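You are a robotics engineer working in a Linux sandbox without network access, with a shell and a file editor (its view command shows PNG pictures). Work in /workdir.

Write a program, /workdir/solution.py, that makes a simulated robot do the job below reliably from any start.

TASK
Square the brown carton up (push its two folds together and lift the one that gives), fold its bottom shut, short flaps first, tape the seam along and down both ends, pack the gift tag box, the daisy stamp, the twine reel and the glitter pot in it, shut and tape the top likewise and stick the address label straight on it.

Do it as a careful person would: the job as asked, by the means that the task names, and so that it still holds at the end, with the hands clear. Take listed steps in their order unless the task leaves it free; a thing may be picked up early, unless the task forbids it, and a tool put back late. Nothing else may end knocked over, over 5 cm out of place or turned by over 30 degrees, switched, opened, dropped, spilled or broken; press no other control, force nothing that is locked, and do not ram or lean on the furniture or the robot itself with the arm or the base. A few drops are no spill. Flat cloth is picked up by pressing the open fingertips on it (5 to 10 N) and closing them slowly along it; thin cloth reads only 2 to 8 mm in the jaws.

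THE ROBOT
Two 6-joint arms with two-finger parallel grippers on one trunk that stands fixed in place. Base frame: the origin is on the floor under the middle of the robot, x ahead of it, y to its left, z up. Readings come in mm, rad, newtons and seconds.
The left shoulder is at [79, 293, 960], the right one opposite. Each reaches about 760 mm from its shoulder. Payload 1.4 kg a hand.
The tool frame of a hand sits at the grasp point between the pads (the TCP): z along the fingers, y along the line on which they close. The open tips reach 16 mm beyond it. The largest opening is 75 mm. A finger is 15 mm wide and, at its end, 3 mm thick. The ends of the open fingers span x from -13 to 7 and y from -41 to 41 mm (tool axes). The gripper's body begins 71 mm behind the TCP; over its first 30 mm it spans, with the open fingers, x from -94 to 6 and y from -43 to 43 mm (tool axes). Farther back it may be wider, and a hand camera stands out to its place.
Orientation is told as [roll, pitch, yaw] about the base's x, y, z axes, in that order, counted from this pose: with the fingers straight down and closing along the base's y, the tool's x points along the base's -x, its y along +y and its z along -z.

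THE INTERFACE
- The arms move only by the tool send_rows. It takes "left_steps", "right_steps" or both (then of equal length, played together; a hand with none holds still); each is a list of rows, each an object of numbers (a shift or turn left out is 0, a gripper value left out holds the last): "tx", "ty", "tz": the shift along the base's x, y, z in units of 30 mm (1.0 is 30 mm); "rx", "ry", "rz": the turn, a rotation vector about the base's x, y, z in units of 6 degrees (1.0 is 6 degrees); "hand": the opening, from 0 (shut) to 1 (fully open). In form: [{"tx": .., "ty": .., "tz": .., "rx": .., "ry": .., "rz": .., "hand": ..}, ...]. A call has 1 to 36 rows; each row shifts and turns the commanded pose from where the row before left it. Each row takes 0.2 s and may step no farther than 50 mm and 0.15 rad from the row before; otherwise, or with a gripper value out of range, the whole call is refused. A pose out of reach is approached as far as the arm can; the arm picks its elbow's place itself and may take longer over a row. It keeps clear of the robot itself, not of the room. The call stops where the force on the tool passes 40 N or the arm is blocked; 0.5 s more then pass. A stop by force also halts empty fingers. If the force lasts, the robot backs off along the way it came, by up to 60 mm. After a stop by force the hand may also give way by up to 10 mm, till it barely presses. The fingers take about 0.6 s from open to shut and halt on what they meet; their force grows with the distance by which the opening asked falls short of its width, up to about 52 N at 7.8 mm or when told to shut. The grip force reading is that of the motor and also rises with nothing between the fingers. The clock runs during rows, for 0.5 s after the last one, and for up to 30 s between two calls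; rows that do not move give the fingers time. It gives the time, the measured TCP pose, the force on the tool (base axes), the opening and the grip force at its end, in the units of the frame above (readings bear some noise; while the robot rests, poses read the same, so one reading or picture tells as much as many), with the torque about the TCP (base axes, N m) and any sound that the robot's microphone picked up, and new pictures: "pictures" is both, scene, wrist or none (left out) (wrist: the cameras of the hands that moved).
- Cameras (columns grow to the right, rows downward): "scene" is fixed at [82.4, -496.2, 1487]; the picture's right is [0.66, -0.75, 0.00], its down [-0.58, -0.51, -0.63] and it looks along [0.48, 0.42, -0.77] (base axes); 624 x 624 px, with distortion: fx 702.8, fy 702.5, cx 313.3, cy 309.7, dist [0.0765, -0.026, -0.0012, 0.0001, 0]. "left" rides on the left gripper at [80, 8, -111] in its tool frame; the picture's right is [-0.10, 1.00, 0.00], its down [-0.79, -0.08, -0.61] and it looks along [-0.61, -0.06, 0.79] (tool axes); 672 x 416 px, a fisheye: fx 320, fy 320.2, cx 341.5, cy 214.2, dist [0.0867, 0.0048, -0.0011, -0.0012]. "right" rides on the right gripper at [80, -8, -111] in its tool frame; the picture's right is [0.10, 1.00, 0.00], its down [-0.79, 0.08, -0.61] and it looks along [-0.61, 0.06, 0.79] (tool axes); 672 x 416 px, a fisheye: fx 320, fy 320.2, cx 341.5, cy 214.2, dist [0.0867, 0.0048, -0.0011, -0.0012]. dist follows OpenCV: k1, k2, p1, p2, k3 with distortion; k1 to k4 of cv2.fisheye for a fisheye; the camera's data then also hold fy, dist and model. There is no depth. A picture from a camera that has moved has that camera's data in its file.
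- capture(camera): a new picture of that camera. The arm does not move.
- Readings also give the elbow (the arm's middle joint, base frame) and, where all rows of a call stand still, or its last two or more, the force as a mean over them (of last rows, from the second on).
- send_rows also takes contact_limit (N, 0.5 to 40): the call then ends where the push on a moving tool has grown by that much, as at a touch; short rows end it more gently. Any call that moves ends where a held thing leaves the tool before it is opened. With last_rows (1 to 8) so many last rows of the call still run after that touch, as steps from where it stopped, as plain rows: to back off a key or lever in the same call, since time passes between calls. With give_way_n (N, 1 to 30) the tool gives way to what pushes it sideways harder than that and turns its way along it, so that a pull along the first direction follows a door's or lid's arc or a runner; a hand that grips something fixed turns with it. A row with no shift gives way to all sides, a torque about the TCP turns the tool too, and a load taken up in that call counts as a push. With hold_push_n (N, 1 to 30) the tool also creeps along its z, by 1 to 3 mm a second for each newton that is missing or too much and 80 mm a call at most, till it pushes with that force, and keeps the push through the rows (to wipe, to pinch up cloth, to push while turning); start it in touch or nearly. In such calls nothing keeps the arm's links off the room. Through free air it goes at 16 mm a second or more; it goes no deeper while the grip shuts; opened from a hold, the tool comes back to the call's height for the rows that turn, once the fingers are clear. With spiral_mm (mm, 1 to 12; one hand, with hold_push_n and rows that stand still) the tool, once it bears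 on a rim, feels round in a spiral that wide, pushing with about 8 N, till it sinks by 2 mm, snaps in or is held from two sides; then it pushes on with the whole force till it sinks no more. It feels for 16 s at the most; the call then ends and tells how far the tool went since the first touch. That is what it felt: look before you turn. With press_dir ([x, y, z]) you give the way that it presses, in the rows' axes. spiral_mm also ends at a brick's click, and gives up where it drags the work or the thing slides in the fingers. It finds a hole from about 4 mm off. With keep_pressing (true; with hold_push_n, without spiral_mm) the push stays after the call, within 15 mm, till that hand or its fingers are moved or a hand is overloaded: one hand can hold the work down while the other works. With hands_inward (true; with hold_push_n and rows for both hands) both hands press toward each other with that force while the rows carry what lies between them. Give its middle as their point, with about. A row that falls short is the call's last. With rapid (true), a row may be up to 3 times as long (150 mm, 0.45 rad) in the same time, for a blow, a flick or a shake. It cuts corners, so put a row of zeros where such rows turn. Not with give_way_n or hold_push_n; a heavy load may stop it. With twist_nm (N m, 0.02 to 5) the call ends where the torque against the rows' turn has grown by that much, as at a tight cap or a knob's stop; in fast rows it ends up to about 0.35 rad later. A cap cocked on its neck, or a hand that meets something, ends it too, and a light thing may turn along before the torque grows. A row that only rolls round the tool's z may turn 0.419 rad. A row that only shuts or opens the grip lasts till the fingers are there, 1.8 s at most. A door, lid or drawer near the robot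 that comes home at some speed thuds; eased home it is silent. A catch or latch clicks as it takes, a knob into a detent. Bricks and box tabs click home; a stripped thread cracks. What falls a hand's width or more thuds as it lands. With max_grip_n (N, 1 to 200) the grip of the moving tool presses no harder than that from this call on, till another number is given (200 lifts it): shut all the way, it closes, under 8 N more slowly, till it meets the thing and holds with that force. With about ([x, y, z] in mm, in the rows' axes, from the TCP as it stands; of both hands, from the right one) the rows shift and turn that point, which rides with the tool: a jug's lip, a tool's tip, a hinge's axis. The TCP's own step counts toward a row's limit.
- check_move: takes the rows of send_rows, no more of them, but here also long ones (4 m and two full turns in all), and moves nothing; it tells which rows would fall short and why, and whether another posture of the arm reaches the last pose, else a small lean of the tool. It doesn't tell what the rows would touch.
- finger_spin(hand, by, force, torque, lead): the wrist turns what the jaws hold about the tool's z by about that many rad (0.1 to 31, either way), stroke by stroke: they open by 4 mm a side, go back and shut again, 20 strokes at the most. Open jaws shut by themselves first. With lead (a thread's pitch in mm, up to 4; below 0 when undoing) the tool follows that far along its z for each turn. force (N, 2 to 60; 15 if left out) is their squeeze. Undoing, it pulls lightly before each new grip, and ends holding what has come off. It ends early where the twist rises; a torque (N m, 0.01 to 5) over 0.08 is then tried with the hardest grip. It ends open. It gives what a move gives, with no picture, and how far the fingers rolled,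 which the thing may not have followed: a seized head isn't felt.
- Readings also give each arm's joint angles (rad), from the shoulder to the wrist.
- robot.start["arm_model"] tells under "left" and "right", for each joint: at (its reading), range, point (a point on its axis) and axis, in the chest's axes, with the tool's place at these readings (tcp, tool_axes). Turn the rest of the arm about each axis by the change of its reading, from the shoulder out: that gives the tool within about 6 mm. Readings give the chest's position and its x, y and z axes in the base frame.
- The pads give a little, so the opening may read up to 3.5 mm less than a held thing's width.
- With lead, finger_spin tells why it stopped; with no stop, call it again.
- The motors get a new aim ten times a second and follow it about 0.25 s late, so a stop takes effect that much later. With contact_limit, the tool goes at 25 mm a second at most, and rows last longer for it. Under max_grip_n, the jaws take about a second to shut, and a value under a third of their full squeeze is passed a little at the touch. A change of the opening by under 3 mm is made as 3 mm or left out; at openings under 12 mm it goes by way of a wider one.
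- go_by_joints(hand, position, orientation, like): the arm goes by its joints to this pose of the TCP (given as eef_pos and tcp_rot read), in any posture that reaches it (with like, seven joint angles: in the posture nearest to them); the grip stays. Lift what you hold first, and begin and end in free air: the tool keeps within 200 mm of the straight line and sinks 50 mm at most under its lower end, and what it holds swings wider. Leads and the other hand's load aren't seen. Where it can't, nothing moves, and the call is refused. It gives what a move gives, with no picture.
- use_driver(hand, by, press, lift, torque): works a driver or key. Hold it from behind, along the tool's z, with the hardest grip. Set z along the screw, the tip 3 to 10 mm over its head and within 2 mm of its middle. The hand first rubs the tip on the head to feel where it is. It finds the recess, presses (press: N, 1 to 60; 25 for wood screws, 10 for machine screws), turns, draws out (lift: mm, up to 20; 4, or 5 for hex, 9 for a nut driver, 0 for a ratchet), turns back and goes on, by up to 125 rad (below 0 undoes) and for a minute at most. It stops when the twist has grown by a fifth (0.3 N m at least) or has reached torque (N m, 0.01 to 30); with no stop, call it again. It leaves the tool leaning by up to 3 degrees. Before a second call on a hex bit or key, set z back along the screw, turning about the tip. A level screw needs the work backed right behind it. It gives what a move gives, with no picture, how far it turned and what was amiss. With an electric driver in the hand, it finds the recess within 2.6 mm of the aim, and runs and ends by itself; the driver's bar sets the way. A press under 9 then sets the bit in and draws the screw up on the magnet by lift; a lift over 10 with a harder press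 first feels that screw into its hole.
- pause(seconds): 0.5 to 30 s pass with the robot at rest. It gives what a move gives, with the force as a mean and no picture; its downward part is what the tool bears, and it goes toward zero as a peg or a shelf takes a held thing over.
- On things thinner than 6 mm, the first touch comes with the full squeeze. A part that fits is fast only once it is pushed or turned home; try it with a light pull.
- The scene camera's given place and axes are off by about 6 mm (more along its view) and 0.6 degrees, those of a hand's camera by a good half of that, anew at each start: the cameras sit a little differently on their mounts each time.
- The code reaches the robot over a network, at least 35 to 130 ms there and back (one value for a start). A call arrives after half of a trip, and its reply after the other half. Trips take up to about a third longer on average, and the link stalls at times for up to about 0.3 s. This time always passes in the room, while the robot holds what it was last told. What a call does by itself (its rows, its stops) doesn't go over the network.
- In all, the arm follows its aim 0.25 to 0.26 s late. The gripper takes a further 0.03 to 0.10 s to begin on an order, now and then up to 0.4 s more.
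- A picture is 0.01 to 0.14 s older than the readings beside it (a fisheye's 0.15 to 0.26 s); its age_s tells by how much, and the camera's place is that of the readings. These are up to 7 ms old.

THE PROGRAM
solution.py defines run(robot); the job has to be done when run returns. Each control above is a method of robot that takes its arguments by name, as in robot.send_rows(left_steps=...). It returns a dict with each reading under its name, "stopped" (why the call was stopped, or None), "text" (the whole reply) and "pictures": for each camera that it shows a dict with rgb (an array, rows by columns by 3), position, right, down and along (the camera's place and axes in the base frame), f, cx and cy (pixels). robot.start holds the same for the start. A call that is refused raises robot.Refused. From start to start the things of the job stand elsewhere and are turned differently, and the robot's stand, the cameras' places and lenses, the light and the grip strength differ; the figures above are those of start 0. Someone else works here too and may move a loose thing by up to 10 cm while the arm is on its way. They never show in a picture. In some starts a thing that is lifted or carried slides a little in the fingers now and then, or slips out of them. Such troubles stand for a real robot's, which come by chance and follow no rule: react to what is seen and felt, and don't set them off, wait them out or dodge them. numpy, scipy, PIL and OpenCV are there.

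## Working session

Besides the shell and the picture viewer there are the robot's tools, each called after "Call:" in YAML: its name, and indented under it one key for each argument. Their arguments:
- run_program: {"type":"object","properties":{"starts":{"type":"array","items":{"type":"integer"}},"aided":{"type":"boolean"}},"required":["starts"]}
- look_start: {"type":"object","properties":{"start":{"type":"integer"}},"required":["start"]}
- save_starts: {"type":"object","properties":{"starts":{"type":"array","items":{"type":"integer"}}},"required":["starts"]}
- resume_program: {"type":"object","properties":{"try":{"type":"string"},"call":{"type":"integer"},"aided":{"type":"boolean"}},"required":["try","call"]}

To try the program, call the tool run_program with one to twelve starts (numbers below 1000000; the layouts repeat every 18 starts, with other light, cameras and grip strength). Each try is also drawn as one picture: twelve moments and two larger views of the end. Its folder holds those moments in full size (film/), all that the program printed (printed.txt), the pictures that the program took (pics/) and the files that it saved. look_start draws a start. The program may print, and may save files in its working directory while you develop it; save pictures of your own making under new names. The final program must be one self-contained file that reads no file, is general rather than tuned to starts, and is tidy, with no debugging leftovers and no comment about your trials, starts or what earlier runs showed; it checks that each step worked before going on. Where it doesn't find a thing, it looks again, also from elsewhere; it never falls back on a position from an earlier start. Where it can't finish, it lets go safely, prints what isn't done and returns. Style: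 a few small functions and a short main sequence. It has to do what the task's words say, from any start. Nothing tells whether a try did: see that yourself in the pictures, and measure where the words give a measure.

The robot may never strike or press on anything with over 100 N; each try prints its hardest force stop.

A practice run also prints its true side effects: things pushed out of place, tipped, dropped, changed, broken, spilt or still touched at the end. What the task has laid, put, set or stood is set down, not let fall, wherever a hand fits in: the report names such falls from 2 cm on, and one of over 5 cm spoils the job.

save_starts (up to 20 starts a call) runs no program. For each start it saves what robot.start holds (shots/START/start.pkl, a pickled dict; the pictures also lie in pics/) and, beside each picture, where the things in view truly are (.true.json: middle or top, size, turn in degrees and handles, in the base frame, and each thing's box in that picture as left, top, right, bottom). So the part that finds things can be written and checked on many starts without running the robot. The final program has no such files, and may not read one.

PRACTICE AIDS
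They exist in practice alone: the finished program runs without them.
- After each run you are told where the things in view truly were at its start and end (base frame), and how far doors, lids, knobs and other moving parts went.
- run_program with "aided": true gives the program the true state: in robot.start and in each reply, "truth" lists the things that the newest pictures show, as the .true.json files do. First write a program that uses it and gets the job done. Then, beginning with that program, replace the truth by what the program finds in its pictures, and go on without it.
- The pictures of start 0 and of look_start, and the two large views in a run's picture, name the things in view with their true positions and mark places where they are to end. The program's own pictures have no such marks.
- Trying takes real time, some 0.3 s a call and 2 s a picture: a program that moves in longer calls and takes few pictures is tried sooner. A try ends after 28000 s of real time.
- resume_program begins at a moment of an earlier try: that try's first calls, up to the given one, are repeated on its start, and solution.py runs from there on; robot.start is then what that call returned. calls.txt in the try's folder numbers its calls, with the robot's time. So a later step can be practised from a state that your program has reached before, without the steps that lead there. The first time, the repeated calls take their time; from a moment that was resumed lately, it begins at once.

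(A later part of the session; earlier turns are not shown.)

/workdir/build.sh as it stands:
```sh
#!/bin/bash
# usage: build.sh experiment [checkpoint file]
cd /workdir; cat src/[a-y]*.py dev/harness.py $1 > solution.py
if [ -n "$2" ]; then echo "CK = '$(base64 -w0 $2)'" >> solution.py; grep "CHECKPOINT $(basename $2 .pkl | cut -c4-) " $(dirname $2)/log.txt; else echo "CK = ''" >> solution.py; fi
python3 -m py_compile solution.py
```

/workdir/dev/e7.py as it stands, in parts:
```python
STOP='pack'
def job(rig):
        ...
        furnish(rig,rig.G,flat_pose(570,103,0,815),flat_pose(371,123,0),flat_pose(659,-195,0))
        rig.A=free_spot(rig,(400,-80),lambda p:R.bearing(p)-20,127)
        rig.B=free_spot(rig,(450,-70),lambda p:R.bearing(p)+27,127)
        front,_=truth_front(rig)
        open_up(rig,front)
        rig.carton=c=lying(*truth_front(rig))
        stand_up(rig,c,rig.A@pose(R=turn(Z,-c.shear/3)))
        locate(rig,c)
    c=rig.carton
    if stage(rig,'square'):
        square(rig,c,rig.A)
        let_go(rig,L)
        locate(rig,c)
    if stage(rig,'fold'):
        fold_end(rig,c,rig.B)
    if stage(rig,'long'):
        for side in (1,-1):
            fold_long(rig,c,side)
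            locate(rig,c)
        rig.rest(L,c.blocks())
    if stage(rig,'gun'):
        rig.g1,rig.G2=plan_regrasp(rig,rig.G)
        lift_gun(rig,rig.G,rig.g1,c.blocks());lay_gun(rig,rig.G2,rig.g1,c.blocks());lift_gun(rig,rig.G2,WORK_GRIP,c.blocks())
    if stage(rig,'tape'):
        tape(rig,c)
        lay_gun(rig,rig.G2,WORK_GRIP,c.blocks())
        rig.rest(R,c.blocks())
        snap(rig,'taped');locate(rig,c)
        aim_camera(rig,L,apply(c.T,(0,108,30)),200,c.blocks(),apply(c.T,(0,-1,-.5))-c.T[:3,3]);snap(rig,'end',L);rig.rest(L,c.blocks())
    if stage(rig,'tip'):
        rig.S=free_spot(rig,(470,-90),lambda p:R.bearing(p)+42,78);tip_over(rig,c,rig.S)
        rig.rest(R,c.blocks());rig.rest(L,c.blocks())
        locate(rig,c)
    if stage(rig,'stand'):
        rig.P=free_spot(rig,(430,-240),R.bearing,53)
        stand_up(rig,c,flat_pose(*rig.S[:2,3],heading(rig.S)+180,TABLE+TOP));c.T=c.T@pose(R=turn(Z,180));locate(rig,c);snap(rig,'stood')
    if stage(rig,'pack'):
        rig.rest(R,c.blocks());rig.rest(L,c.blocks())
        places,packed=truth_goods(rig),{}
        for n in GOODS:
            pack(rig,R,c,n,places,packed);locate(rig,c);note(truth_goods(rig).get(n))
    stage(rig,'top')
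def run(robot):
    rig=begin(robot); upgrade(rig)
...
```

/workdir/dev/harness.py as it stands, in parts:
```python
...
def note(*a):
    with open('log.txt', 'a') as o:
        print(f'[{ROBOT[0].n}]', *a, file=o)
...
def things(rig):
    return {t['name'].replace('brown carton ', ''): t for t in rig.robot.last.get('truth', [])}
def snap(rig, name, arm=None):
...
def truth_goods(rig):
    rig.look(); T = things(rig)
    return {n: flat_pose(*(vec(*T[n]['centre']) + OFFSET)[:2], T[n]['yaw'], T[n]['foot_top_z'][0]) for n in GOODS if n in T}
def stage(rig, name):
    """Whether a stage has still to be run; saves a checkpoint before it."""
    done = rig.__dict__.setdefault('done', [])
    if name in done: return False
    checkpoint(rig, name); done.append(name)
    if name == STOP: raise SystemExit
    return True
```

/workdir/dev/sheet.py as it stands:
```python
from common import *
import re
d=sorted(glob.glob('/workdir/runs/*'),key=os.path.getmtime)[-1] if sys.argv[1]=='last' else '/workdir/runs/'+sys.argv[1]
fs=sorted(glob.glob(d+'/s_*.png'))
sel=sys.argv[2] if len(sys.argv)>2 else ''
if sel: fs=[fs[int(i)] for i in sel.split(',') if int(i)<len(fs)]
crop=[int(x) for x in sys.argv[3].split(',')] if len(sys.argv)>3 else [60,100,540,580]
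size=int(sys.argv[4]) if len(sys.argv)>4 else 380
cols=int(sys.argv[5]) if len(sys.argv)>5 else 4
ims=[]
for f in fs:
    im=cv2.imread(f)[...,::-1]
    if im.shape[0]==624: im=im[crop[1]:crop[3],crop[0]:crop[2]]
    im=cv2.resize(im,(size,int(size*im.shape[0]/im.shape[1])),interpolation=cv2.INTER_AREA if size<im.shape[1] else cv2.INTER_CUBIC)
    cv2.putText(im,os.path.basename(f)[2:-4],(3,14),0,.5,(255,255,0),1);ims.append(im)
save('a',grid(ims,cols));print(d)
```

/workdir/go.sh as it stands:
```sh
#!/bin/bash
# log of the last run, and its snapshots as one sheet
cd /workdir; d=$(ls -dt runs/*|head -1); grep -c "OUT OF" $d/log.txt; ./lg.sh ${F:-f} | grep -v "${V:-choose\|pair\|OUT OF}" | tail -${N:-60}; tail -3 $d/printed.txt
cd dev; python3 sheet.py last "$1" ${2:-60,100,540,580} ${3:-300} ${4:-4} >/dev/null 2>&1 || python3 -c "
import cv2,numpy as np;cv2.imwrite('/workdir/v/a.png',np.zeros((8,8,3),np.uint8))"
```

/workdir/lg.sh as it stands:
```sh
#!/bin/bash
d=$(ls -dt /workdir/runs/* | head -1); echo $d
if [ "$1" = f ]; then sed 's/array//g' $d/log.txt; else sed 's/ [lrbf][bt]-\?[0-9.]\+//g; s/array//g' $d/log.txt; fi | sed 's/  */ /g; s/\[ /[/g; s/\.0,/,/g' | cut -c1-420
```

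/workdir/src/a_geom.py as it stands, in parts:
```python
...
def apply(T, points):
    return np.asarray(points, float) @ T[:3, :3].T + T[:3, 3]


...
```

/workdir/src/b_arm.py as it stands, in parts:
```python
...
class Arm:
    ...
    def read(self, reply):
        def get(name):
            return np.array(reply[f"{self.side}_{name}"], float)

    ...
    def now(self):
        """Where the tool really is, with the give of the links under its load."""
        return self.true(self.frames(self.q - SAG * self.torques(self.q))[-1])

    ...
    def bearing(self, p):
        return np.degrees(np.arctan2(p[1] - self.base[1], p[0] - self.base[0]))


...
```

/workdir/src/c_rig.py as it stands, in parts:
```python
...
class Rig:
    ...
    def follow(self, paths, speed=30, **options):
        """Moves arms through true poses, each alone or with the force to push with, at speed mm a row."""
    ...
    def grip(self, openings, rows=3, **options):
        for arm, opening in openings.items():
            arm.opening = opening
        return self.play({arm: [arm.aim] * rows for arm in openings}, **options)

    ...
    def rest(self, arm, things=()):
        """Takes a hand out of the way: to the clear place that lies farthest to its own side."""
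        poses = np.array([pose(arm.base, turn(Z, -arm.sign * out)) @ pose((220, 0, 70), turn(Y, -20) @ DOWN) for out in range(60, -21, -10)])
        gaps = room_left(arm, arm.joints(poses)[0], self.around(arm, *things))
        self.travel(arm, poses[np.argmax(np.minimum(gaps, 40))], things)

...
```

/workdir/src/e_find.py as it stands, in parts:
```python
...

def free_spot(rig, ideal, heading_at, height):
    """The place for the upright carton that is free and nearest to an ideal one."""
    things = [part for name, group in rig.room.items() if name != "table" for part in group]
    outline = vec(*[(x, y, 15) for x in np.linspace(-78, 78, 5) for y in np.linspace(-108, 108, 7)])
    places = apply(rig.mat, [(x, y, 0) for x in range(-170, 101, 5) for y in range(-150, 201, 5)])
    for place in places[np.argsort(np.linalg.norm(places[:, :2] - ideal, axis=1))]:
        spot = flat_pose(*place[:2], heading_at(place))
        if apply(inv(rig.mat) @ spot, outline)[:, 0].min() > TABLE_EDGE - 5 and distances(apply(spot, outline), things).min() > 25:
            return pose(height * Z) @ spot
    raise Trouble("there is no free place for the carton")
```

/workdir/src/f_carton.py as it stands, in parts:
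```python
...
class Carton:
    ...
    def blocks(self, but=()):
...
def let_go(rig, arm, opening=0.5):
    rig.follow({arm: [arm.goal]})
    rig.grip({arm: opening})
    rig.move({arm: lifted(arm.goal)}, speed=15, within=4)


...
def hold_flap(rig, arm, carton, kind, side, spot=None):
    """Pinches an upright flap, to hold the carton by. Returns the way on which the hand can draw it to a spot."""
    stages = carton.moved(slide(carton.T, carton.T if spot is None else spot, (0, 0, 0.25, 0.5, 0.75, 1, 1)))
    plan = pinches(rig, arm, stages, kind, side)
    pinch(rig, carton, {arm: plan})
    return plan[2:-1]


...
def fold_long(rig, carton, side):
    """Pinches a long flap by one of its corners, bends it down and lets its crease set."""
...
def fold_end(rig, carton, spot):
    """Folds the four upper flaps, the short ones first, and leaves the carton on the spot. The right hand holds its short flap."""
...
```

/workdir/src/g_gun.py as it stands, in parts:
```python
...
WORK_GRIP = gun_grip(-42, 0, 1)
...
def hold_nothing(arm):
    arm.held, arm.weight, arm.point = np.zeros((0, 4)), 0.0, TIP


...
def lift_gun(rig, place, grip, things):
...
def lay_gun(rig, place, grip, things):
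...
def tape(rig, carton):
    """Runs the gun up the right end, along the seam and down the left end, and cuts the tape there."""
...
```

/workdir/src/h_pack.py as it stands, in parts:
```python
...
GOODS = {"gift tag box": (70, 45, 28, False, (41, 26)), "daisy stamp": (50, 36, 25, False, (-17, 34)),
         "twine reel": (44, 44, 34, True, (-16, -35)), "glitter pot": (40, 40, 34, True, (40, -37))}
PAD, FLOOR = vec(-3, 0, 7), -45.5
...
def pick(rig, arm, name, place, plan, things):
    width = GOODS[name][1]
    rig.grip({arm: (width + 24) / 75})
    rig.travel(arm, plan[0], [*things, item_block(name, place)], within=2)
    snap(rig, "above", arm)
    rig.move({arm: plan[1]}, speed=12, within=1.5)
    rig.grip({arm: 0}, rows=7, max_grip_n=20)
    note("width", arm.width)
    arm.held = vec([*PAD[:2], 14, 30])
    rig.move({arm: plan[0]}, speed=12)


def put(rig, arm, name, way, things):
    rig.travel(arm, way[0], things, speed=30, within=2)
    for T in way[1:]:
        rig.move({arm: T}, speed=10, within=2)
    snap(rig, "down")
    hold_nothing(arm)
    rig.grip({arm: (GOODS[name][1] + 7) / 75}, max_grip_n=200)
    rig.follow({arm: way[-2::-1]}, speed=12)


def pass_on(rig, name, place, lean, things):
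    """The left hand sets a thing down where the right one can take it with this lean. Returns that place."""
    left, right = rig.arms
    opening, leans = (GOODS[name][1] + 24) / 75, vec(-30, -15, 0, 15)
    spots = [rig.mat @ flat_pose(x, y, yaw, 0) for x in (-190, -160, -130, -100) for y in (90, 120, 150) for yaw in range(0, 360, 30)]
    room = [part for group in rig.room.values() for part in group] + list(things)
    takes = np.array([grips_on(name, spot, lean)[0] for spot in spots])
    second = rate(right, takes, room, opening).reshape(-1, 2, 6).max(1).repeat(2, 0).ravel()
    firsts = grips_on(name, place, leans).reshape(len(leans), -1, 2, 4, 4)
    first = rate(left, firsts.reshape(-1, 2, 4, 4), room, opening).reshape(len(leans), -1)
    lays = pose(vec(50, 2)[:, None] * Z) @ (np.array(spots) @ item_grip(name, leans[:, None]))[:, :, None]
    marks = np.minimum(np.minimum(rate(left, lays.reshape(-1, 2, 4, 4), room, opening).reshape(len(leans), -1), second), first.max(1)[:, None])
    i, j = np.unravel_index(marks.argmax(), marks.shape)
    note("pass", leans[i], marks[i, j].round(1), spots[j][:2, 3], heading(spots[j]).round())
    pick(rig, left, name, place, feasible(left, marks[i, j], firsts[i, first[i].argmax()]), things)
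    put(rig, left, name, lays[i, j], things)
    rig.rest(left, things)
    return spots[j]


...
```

View /workdir/v/a.png

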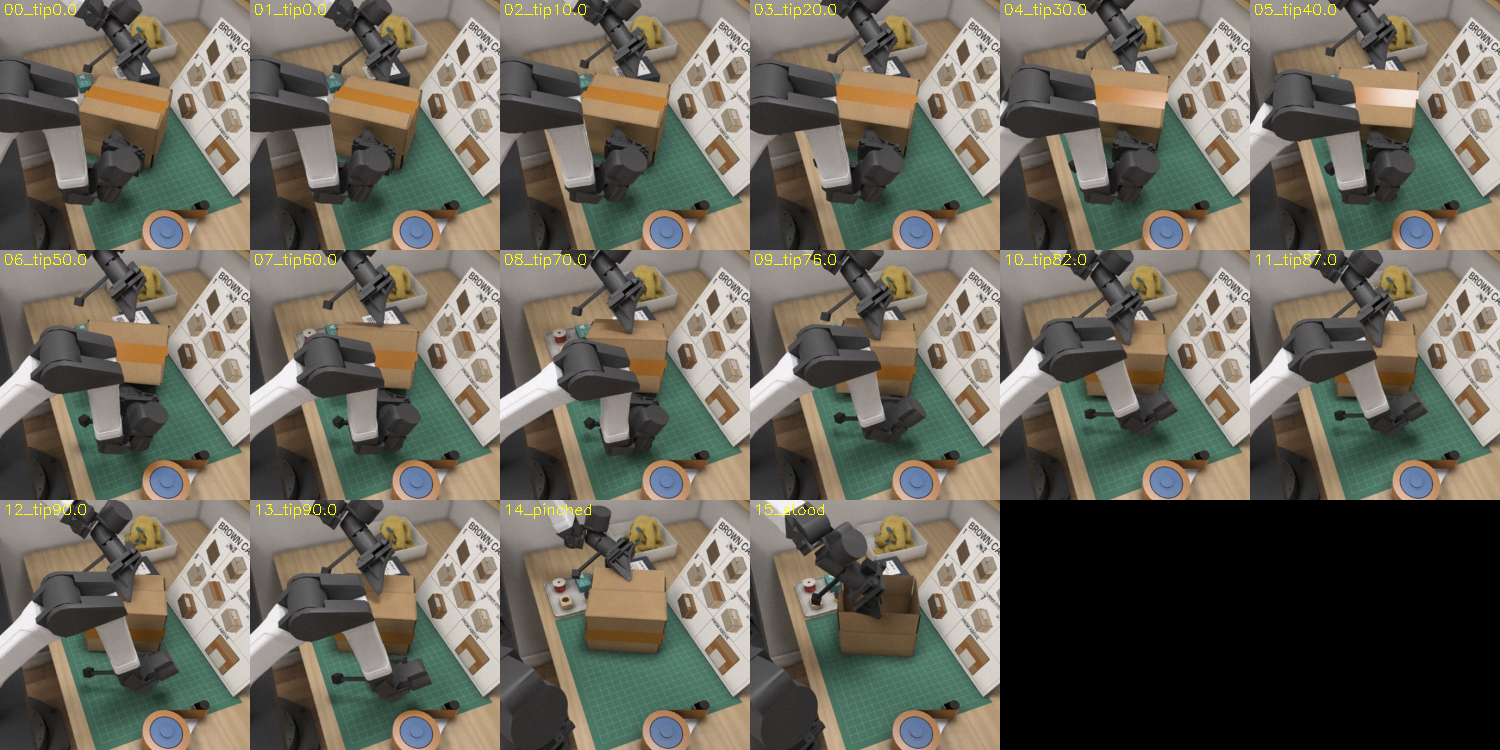

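```bash
cd /workdir; python3 - <<'E'
s=open('src/e_find.py').read()
s=s.replace('''def free_spot(rig, ideal, heading_at, height):
    """The place for the upright carton that is free and nearest to an ideal one."""''','''def free_spot(rig, ideal, heading_at, height, beyond=78):
    """The place for the carton that is free and nearest to an ideal one. It reaches so far beyond its middle."""''').replace("np.linspace(-78, 78, 5)","np.linspace(-78, beyond, 6)")
open('src/e_find.py','w').write(s)
s=open('dev/e7.py').read()
s=s.replace("lambda p:R.bearing(p)+42,78)","lambda p:R.bearing(p)+42,78,135)")
s=s.replace('''        rig.rest(R,c.blocks());rig.rest(L,c.blocks())
        places,packed''','''        rig.rest(L,c.blocks())
        rig.P=free_spot(rig,(425,-215),R.bearing,53)
        rig.follow({R:hold_flap(rig,R,c,'long',-1,rig.P)},speed=12);snap(rig,'dragged');let_go(rig,R);c.T=rig.P;locate(rig,c)
        rig.rest(R,c.blocks())
        places,packed''')
s=s.replace("STOP='pack'","STOP='top'")
open('dev/e7.py','w').write(s)
s=open('src/h_pack.py').read()
s=s.replace("for x in (-190, -160, -130, -100) for y in (90, 120, 150)","for x in (-190, -160, -130, -100) for y in (100, 130, 160, 190)")
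s=s.replace('''    note("width", arm.width)''','''    note("width", arm.width, truth_goods(rig).get(name)[:3, 3] - apply(arm.now(), PAD))''')
s=s.replace('''    hold_nothing(arm)
    rig.grip({arm: (GOODS[name][1] + 7) / 75}, max_grip_n=200)''','''    note(things_of(rig, name))
    hold_nothing(arm)
    rig.grip({arm: (GOODS[name][1] + 7) / 75}, max_grip_n=200)
    note(things_of(rig, name))''')
open('src/h_pack.py','w').write(s)
open('dev/harness.py','a').write('''def things_of(rig, name):
    t = things(rig).get(name)
    return t and (t['centre'], t['yaw'], t['tilt'])
''')
E
./build.sh dev/e7.py runs/082_start16/ck_pack.pkl
```

```text
[398] CHECKPOINT pack t 625.6
```

Call:
resume_program:
  try: "runs/082_start16"
  call: 398
  aided: true

```text
start 16: the program ran to its end; ended at 966 s after 190 calls; force stops 0; side effects: none; picture: runs/083_start16/film.png
truly, at the start (base frame, mm): brown carton middle [425.0, -140.0, 742.0], turned -90.0 degrees; gift tag box middle [422.0, 160.0, 758.0], turned -90.0 degrees; brown carton inside top [380.0, -140.0, 818.0], turned -90.0 degrees; daisy stamp middle [338.0, 83.0, 756.0], turned -90.0 degrees; twine reel middle [338.0, 167.0, 761.0], turned -90.0 degrees; glitter pot middle [422.0, 75.0, 761.0], turned -90.0 degrees; address label middle [579.0, 105.0, 815.0], turned -90.0 degrees; brown carton left bottom flap middle [340.0, -110.0, 748.0], turned to 0.0 degrees (shut 90.0, open 0.0); brown carton front bottom flap middle [336.0, -140.0, 742.0], turned to 0.0 degrees (shut 90.0, open 0.0); picking tray middle [380.0, 125.0, 746.0], turned -90.0 degrees; brown carton left wall middle [425.0, -110.0, 748.0], turned to 2.0 degrees (shut 90.0, open 0.0); brown carton back bottom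 flap middle [336.0, -290.0, 751.0], turned to 0.0 degrees (shut 90.0, open 0.0); brown carton left top flap middle [510.0, -110.0, 748.0], turned to 0.0 degrees (shut 90.0, open 0.0); brown carton back wall middle [425.0, -290.0, 751.0], turned to 178.0 degrees (shut 90.0, open 0.0); brown carton front top flap middle [514.0, -140.0, 742.0], turned to 0.0 degrees (shut 90.0, open 0.0); brown carton right bottom flap middle [340.0, -320.0, 744.0], turned to -0.0 degrees (shut 90.0, open 0.0)
truly, at the end (base frame, mm): brown carton middle [511.0, -192.0, 792.0], turned -77.0 degrees; gift tag box middle [477.0, -181.0, 760.0], turned 94.0 degrees; brown carton inside top [436.0, -210.0, 748.0], turned -77.0 degrees; daisy stamp middle [414.0, -183.0, 760.0], turned 108.0 degrees; twine reel middle [425.0, -242.0, 763.0], turned -104.0 degrees; glitter pot middle [479.0, -237.0, 764.0], turned -94.0 degrees; address label middle [579.0, 105.0, 815.0], turned -90.0 degrees; brown carton right top flap middle [462.0, -317.0, 877.0], turned to 0.7 degrees (shut 90.0, open 0.0); brown carton back top flap middle [363.0, -234.0, 881.0], turned to -0.8 degrees (shut 90.0, open 0.0); brown carton front top flap middle [511.0, -193.0, 881.0], turned to 0.8 degrees (shut 90.0, open 0.0); brown carton left top flap middle [413.0, -110.0, 877.0], turned to 0.7 degrees (shut 90.0, open 0.0); brown carton right wall middle [462.0, -317.0, 792.0], turned to 87.4 degrees (shut 90.0, open 0.0); brown carton back wall middle [363.0, -234.0, 792.0], turned to 92.6 degrees (shut 90.0, open 0.0); brown carton right bottom flap middle [451.0, -280.0, 745.0], turned to 89.7 degrees (shut 90.0, open 0.0); brown carton back bottom flap middle [400.0, -225.0, 742.0], turned to 90.0 degrees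 (shut 90.0, open 0.0); brown carton left wall middle [413.0, -109.0, 792.0], turned to 87.4 degrees (shut 90.0, open 0.0)
truly, parts that move: brown carton left bottom flap turns from 90 (shut) to 0 (open) degrees: 0 at the start, 0 to 90 on the way, 89.7 at the end; brown carton front bottom flap turns from 90 (shut) to 0 (open) degrees: 0 at the start, 0 to 90.2 on the way, 90 at the end; brown carton left wall turns from 90 (shut) to 0 (open) degrees: 2 at the start, 2 to 87.5 on the way, 87.4 at the end; brown carton back bottom flap turns from 90 (shut) to 0 (open) degrees: 0 at the start, 0 to 90.3 on the way, 90 at the end; brown carton left top flap turns from 90 (shut) to 0 (open) degrees: 0 at the start, -0.5 to 0.7 on the way, 0.7 at the end; brown carton back wall turns from 90 (shut) to 0 (open) degrees: 178 at the start, 92.5 to 178 on the way, 92.6 at the end; brown carton front top flap turns from 90 (shut) to 0 (open) degrees: 0 at the start, 0 to 4.1 on the way, 0.8 at the end; brown carton right bottom flap turns from 90 (shut) to 0 (open) degrees: -0 at the start, -0 to 90 on the way, 89.7 at the end
```

```bash
cd /workdir; F=x V=zzz N=70 ./go.sh "" 0,0,624,624 300 5 | sed 's/[lrb]w[0-9]* //g'
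```

```text
0
[424] width 44.0 [4. -1.2 -18.6]
[429] down ([514, -192, 792.0], -77, 90) | L [294.1 -37.3 754.2] [-0.8 1.3 1.4] R [173.2 -498. 1014.4] [0.4 0.9 0.6]
[429] ([306, -32, 757.0], -60, 0)
[430] ([305, -32, 754.0], -60, 0)
[432] choose right 1 of 2 mark 6.7 cost 0.0 along [13. -22.4 -96.6] cam [48.4 -83.6 25.9]
[437] above ([514, -192, 792.0], -77, 90) | L [289.6 299.6 1016.3] [1.7 0.1 0.3] R [294.6 -37. 801.2] [-0.8 -2. 0.2]
[440] width 44.0 [1.4 0.7 -18.5]
[450] down ([514, -192, 792.0], -77, 90) | L [288.9 299.9 1015.6] [1.2 -0.2 1. ] R [461.6 -173.5 775.7] [-0.3 -0.3 1.7]
[450] ([473, -181, 777.0], 93, 16)
[451] ([479, -181, 760.0], 93, 4)
[453] locate [430.2 -211.3 792. ] h 13.0 shear 0.0 moved 0.0 0.0 tilt 90
[454] [[-0.1 -1. 0. 470. ]
 [1. -0.1 0. -183. ]
 [0. 0. 1. 744. ]
 [0. 0. 0. 1. ]]
[454] stow daisy stamp [20. -90. 5. 8. 12.] -0.0
[455] pass 0.0 5.9 [263.5 -65.3] -120.0
[459] above ([514, -192, 792.0], -77, 90) | L [328.4 85.7 801.5] [-2.7 2.1 0.3] R [174.2 -497.5 1017. ] [1. -1.4 1.3]
[463] width 35.5 [4.3 -0.8 -14.6]
[469] down ([514, -192, 792.0], -77, 90) | L [264.3 -66.2 750.8] [0.3 -1. 0.8] R [173.9 -497.1 1016.8] [1.3 -0.3 0.9]
[469] ([278, -65, 757.0], -120, 1)
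[470] ([278, -65, 752.0], -120, 0)
[472] choose right 1 of 2 mark 5.9 cost 0.0 along [-17. -29.7 -94. ] cam [-46.8 -81.5 34.2]
[480] above ([514, -192, 792.0], -77, 90) | L [288.1 301.2 1014.9] [2. -0.3 1.5] R [263.4 -67.3 800. ] [-1.1 -1.5 -0.2]
[484] width 35.5 [2.7 -0.6 -16.9]
[493] down ([514, -192, 792.0], -77, 90) | L [287.5 301.4 1014.3] [1.5 0.1 1.1] R [402.4 -178.7 769.4] [-1.8 1. 0.7]
[493] ([414, -183, 774.0], 107, 8)
[494] ([417, -183, 760.0], 107, 0)
[496] locate [429.2 -211.3 792. ] h 13.0 shear 0.0 moved 1.0 0.0 tilt 90
[497] [[-0.3 -0.9 0. 407. ]
 [0.9 -0.3 0. -184. ]
 [0. 0. 1. 747. ]
 [0. 0. 0. 1. ]]
[497] stow twine reel [15. 90. -10. 4. 12.] 2.6
[498] pass -30.0 7.6 [263.5 -35.3] -90.0
[502] above ([513, -192, 792.0], -77, 90) | L [328.7 164.4 811.5] [0. 1.2 1.6] R [175.6 -495.9 1016.7] [1.3 -2.7 1.8]
[507] width 42.9 [3.8 0.5 -25.1]
[511] down ([513, -192, 792.0], -77, 90) | L [264.5 -40.3 761.5] [0.1 -0.7 1.8] R [174.7 -496.1 1016.1] [1.3 -0.9 1.3]
[511] ([277, -32, 760.0], -90, 1)
[512] ([277, -32, 757.0], -90, 0)
[514] choose right 9 of 24 mark 7.6 cost 0.0 along [6.7 -25. -96.6] cam [25.2 -93.3 25.9]
[518] above ([513, -192, 792.0], -77, 90) | L [288. 297.8 1016.9] [0.3 -0.4 -1.2] R [264.7 -38.6 806.5] [0.7 0.2 2.4]
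[524] width 43.3 [2.3 0.2 -26.6]
[541] down ([513, -192, 792.0], -77, 90) | L [288.3 297.9 1017.9] [1.4 -0.5 -0.5] R [422.9 -250.3 779.4] [-2.5 -1.6 2.5]
[541] ([435, -245, 780.0], -102, 5)
[542] ([436, -242, 764.0], -101, 9)
[544] locate [426.2 -213.3 792. ] h 13.0 shear 0.0 moved 3.6 0.0 tilt 90
[545] [[-0.2 1. 0. 424. ]
 [-1. -0.2 0. -245. ]
 [0. 0. 1. 742. ]
 [0. 0. 0. 1. ]]
[545] stow glitter pot [15. 90. 10. 8. 12.] 0.9
[546] pass -30.0 7.6 [263.5 -35.3] -90.0
[550] above ([510, -194, 792.0], -77, 90) | L [414.4 75. 811.9] [-1.9 1.9 -0.1] R [161.4 -499.6 1008.5] [0.8 -2. 1.3]
[553] width 38.5 [2.9 1.6 -25. ]
[560] down ([510, -194, 792.0], -77, 90) | L [263.3 -38.7 759.4] [-0.1 -0.7 0. ] R [161.3 -499.3 1008.6] [1.5 -2.6 2.1]
[560] ([276, -30, 758.0], -104, 1)
[561] ([276, -29, 757.0], -104, 0)
[563] choose right 9 of 24 mark 7.8 cost 0.0 along [6.7 -25. -96.6] cam [25.2 -93.3 25.9]
[568] above ([510, -194, 792.0], -77, 90) | L [287.8 297.6 1017. ] [0.3 -0.4 -1.4] R [263.3 -39.2 806.9] [-1.8 -3.1 0.1]
[572] width 38.5 [0.7 5.2 -24. ]
[584] down ([510, -193, 792.0], -77, 90) | L [288.3 298.5 1017.8] [0.1 0.1 -0.8] R [472.5 -242.6 775.5] [1.7 -0.6 -0.2]
[584] ([480, -236, 778.0], -95, 8)
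[585] ([482, -236, 764.0], -93, 1)
[587] locate [427.2 -211.3 792. ] h 13.0 shear 0.0 moved 2.2 0.0 tilt 90
[588] [[-0.1 1. 0. 470. ]
 [-1. -0.1 0. -239. ]
 [0. 0. 1. 747. ]
 [0. 0. 0. 1. ]]
[588] CHECKPOINT top t 965.3
```

View /workdir/v/a.png

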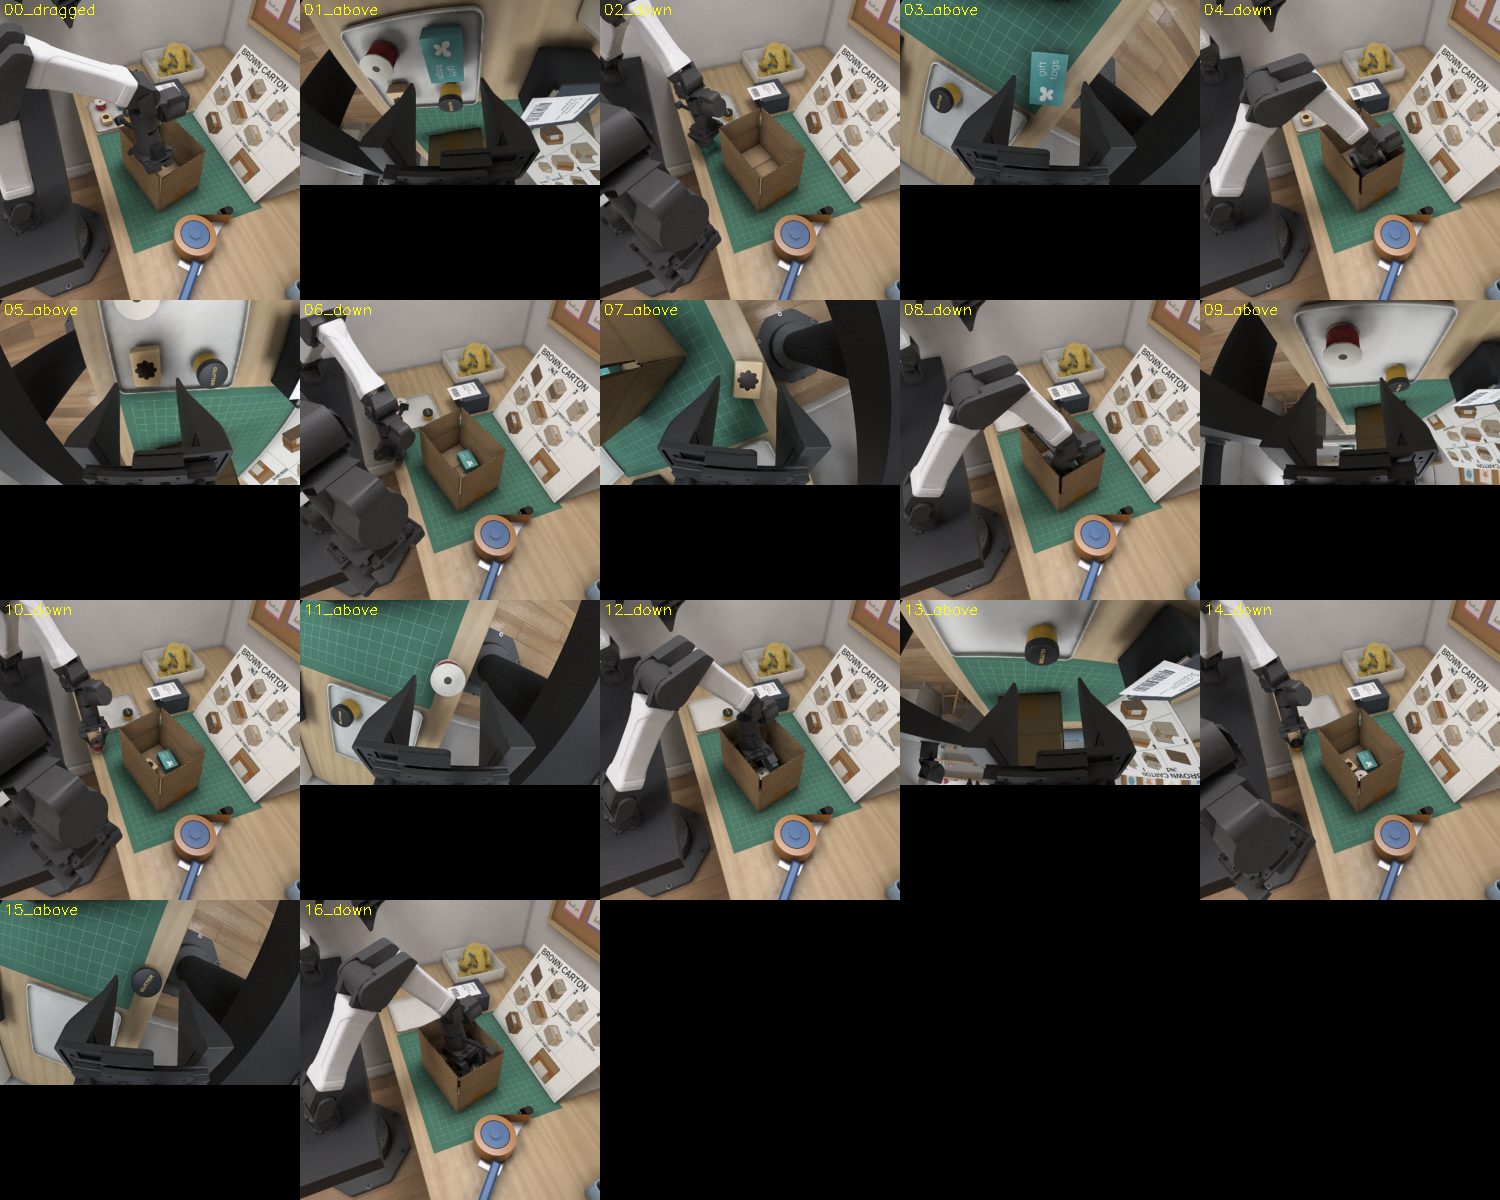

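```bash
cd /workdir; python3 - <<'E'
s=open('dev/e7.py').read()
s=s.replace("""    stage(rig,'top')
""","""    if stage(rig,'top'):
        rig.A=free_spot(rig,(410,-100),lambda p:R.bearing(p)-20,53)
        rig.B=free_spot(rig,(450,-70),lambda p:R.bearing(p)+27,53)
        rig.follow({R:hold_flap(rig,R,c,'long',-1,rig.A)},speed=12);snap(rig,'dragged');c.T=rig.A;locate(rig,c)
        fold_end(rig,c,rig.B)
    if stage(rig,'long2'):
        for side in (1,-1):
            fold_long(rig,c,side)
            locate(rig,c)
        rig.rest(L,c.blocks())
    if stage(rig,'gun2'):
        lift_gun(rig,rig.G2,WORK_GRIP,c.blocks())
    if stage(rig,'tape2'):
        tape(rig,c)
        lay_gun(rig,rig.G2,WORK_GRIP,c.blocks())
        rig.rest(R,c.blocks())
        snap(rig,'taped');locate(rig,c)
    stage(rig,'label')
""").replace("STOP='top'","STOP='label'")
s=s.replace("    c=rig.carton\n","    c=rig.carton\n    if 'top' not in rig.done and 'pack' in rig.done: rig.room['goods']=[]\n")
open('dev/e7.py','w').write(s)
E
./build.sh dev/e7.py runs/083_start16/ck_top.pkl
```

```text
[588] CHECKPOINT top t 965.3
```

Call:
resume_program:
  try: "runs/083_start16"
  call: 588
  aided: true

```text
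start 16: the program ran to its end; ended at 981 s after 11 calls; force stops 0; side effects: carton back top is still touched; picture: runs/084_start16/film.png
truly, at the start (base frame, mm): brown carton middle [425.0, -140.0, 742.0], turned -90.0 degrees; gift tag box middle [422.0, 160.0, 758.0], turned -90.0 degrees; brown carton inside top [380.0, -140.0, 818.0], turned -90.0 degrees; daisy stamp middle [338.0, 83.0, 756.0], turned -90.0 degrees; twine reel middle [338.0, 167.0, 761.0], turned -90.0 degrees; glitter pot middle [422.0, 75.0, 761.0], turned -90.0 degrees; address label middle [579.0, 105.0, 815.0], turned -90.0 degrees; brown carton left bottom flap middle [340.0, -110.0, 748.0], turned to 0.0 degrees (shut 90.0, open 0.0); brown carton front bottom flap middle [336.0, -140.0, 742.0], turned to 0.0 degrees (shut 90.0, open 0.0); picking tray middle [380.0, 125.0, 746.0], turned -90.0 degrees; brown carton left wall middle [425.0, -110.0, 748.0], turned to 2.0 degrees (shut 90.0, open 0.0); brown carton back bottom flap middle [336.0, -290.0, 751.0], turned to 0.0 degrees (shut 90.0, open 0.0); brown carton left top flap middle [510.0, -110.0, 748.0], turned to 0.0 degrees (shut 90.0, open 0.0); brown carton back wall middle [425.0, -290.0, 751.0], turned to 178.0 degrees (shut 90.0, open 0.0); brown carton front top flap middle [514.0, -140.0, 742.0], turned to 0.0 degrees (shut 90.0, open 0.0); brown carton right bottom flap middle [340.0, -320.0, 744.0], turned to -0.0 degrees (shut 90.0, open 0.0)
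truly, at the end (base frame, mm): brown carton middle [501.0, -105.0, 793.0], turned -83.0 degrees; gift tag box middle [466.0, -86.0, 761.0], turned 89.0 degrees; brown carton inside top [425.0, -114.0, 748.0], turned -83.0 degrees; daisy stamp middle [405.0, -86.0, 760.0], turned 101.0 degrees; twine reel middle [408.0, -147.0, 764.0], turned -110.0 degrees; glitter pot middle [463.0, -142.0, 765.0], turned -99.0 degrees; address label middle [579.0, 105.0, 815.0], turned -90.0 degrees; brown carton back top flap middle [349.0, -129.0, 882.0], turned to 0.2 degrees (shut 90.0, open 0.0); brown carton right top flap middle [438.0, -223.0, 878.0], turned to 0.7 degrees (shut 90.0, open 0.0); brown carton back wall middle [349.0, -130.0, 793.0], turned to 92.6 degrees (shut 90.0, open 0.0); brown carton right wall middle [438.0, -223.0, 793.0], turned to 87.4 degrees (shut 90.0, open 0.0); brown carton front top flap middle [500.0, -104.0, 882.0], turned to 0.5 degrees (shut 90.0, open 0.0); brown carton back bottom flap middle [387.0, -125.0, 742.0], turned to 90.0 degrees (shut 90.0, open 0.0); brown carton right bottom flap middle [432.0, -186.0, 746.0], turned to 89.7 degrees (shut 90.0, open 0.0); brown carton left top flap middle [412.0, -11.0, 877.0], turned to 0.7 degrees (shut 90.0, open 0.0); brown carton front bottom flap middle [463.0, -110.0, 742.0], turned to 90.0 degrees (shut 90.0, open 0.0)
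truly, parts that move: brown carton left bottom flap turns from 90 (shut) to 0 (open) degrees: 0 at the start, 0 to 89.7 on the way, 89.7 at the end; brown carton front bottom flap turns from 90 (shut) to 0 (open) degrees: 0 at the start, 0 to 90 on the way, 90 at the end; brown carton left wall turns from 90 (shut) to 0 (open) degrees: 2 at the start, 2 to 87.4 on the way, 87.4 at the end; brown carton back bottom flap turns from 90 (shut) to 0 (open) degrees: 0 at the start, 0 to 90.1 on the way, 90 at the end; brown carton left top flap turns from 90 (shut) to 0 (open) degrees: 0 at the start, 0 to 0.7 on the way, 0.7 at the end; brown carton back wall turns from 90 (shut) to 0 (open) degrees: 178 at the start, 92.6 to 178 on the way, 92.6 at the end; brown carton front top flap turns from 90 (shut) to 0 (open) degrees: 0 at the start, 0 to 0.9 on the way, 0.5 at the end; brown carton right bottom flap turns from 90 (shut) to 0 (open) degrees: -0 at the start, -0 to 89.8 on the way, 89.7 at the end
```

```bash
cd /workdir; F=x V="] \[[0-9., ]*\] -[0-9.]* 90 .*[lr] \[" N=90 ./go.sh "" 100,60,560,520 300 5 | sed 's/[lrb]w[0-9]* //g' | cut -c1-200
```

```text
0
/workdir/runs/084_start16
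[589] CHECKPOINT top t 0
[589] choose right 255 of 660 mark 6.3 cost 4.3 along [0. 0. -100.] cam [22.5 -97.4 0. ]
[597] dragged ([501, -105, 793.0], -83, 90) | L [289.1 298.4 1019. ] [0.8 0.3 -0.3] R [343.4 -175.6 880.6] [-4.1 -2.3 -2.5]
[598] locate [415.8 -116.4 793. ] h 7.0 shear 0.0 moved 6.7 1.3 tilt 90
[598] smooth left 0 138.7 [9.3 6.4 7.2 7. 7.3 7.5 6.8 5. 4. 0.5 -5. 4.9 6. ] along [6.5 -86.4 -50. -0. -64.3 -76.6] cam [0. 76.6 -64.3]
[598] smooth left 0 134.1 [8.4 5.6 6.6 6.6 6.8 7. 6.3 4.8 3.9 3.1 -3.6 2.5 5. ] along [-19.3 -84.4 -50. -25. -43.3 -86.6] cam [-5.8 90. -43.3]
[598] smooth left 0 237.4 [9.9 5.7 7.3 7.4 6.7 7. 6.1 5.1 3.9 -5.2 -5.1 4.3 7. ] along [18.8 -74.3 -64.3 18.8 -74.3 -64.3] cam [-17.1 62. -76.6]
[598] TROUBLE the left hand cannot get at its work
[599] trouble ([501, -105, 793.0], -83, 90) | L [289.1 298.4 1019. ] [0.8 0.3 -0.3] R [343.4 -175.6 880.6] [-4.1 -2.3 -2.5]
```

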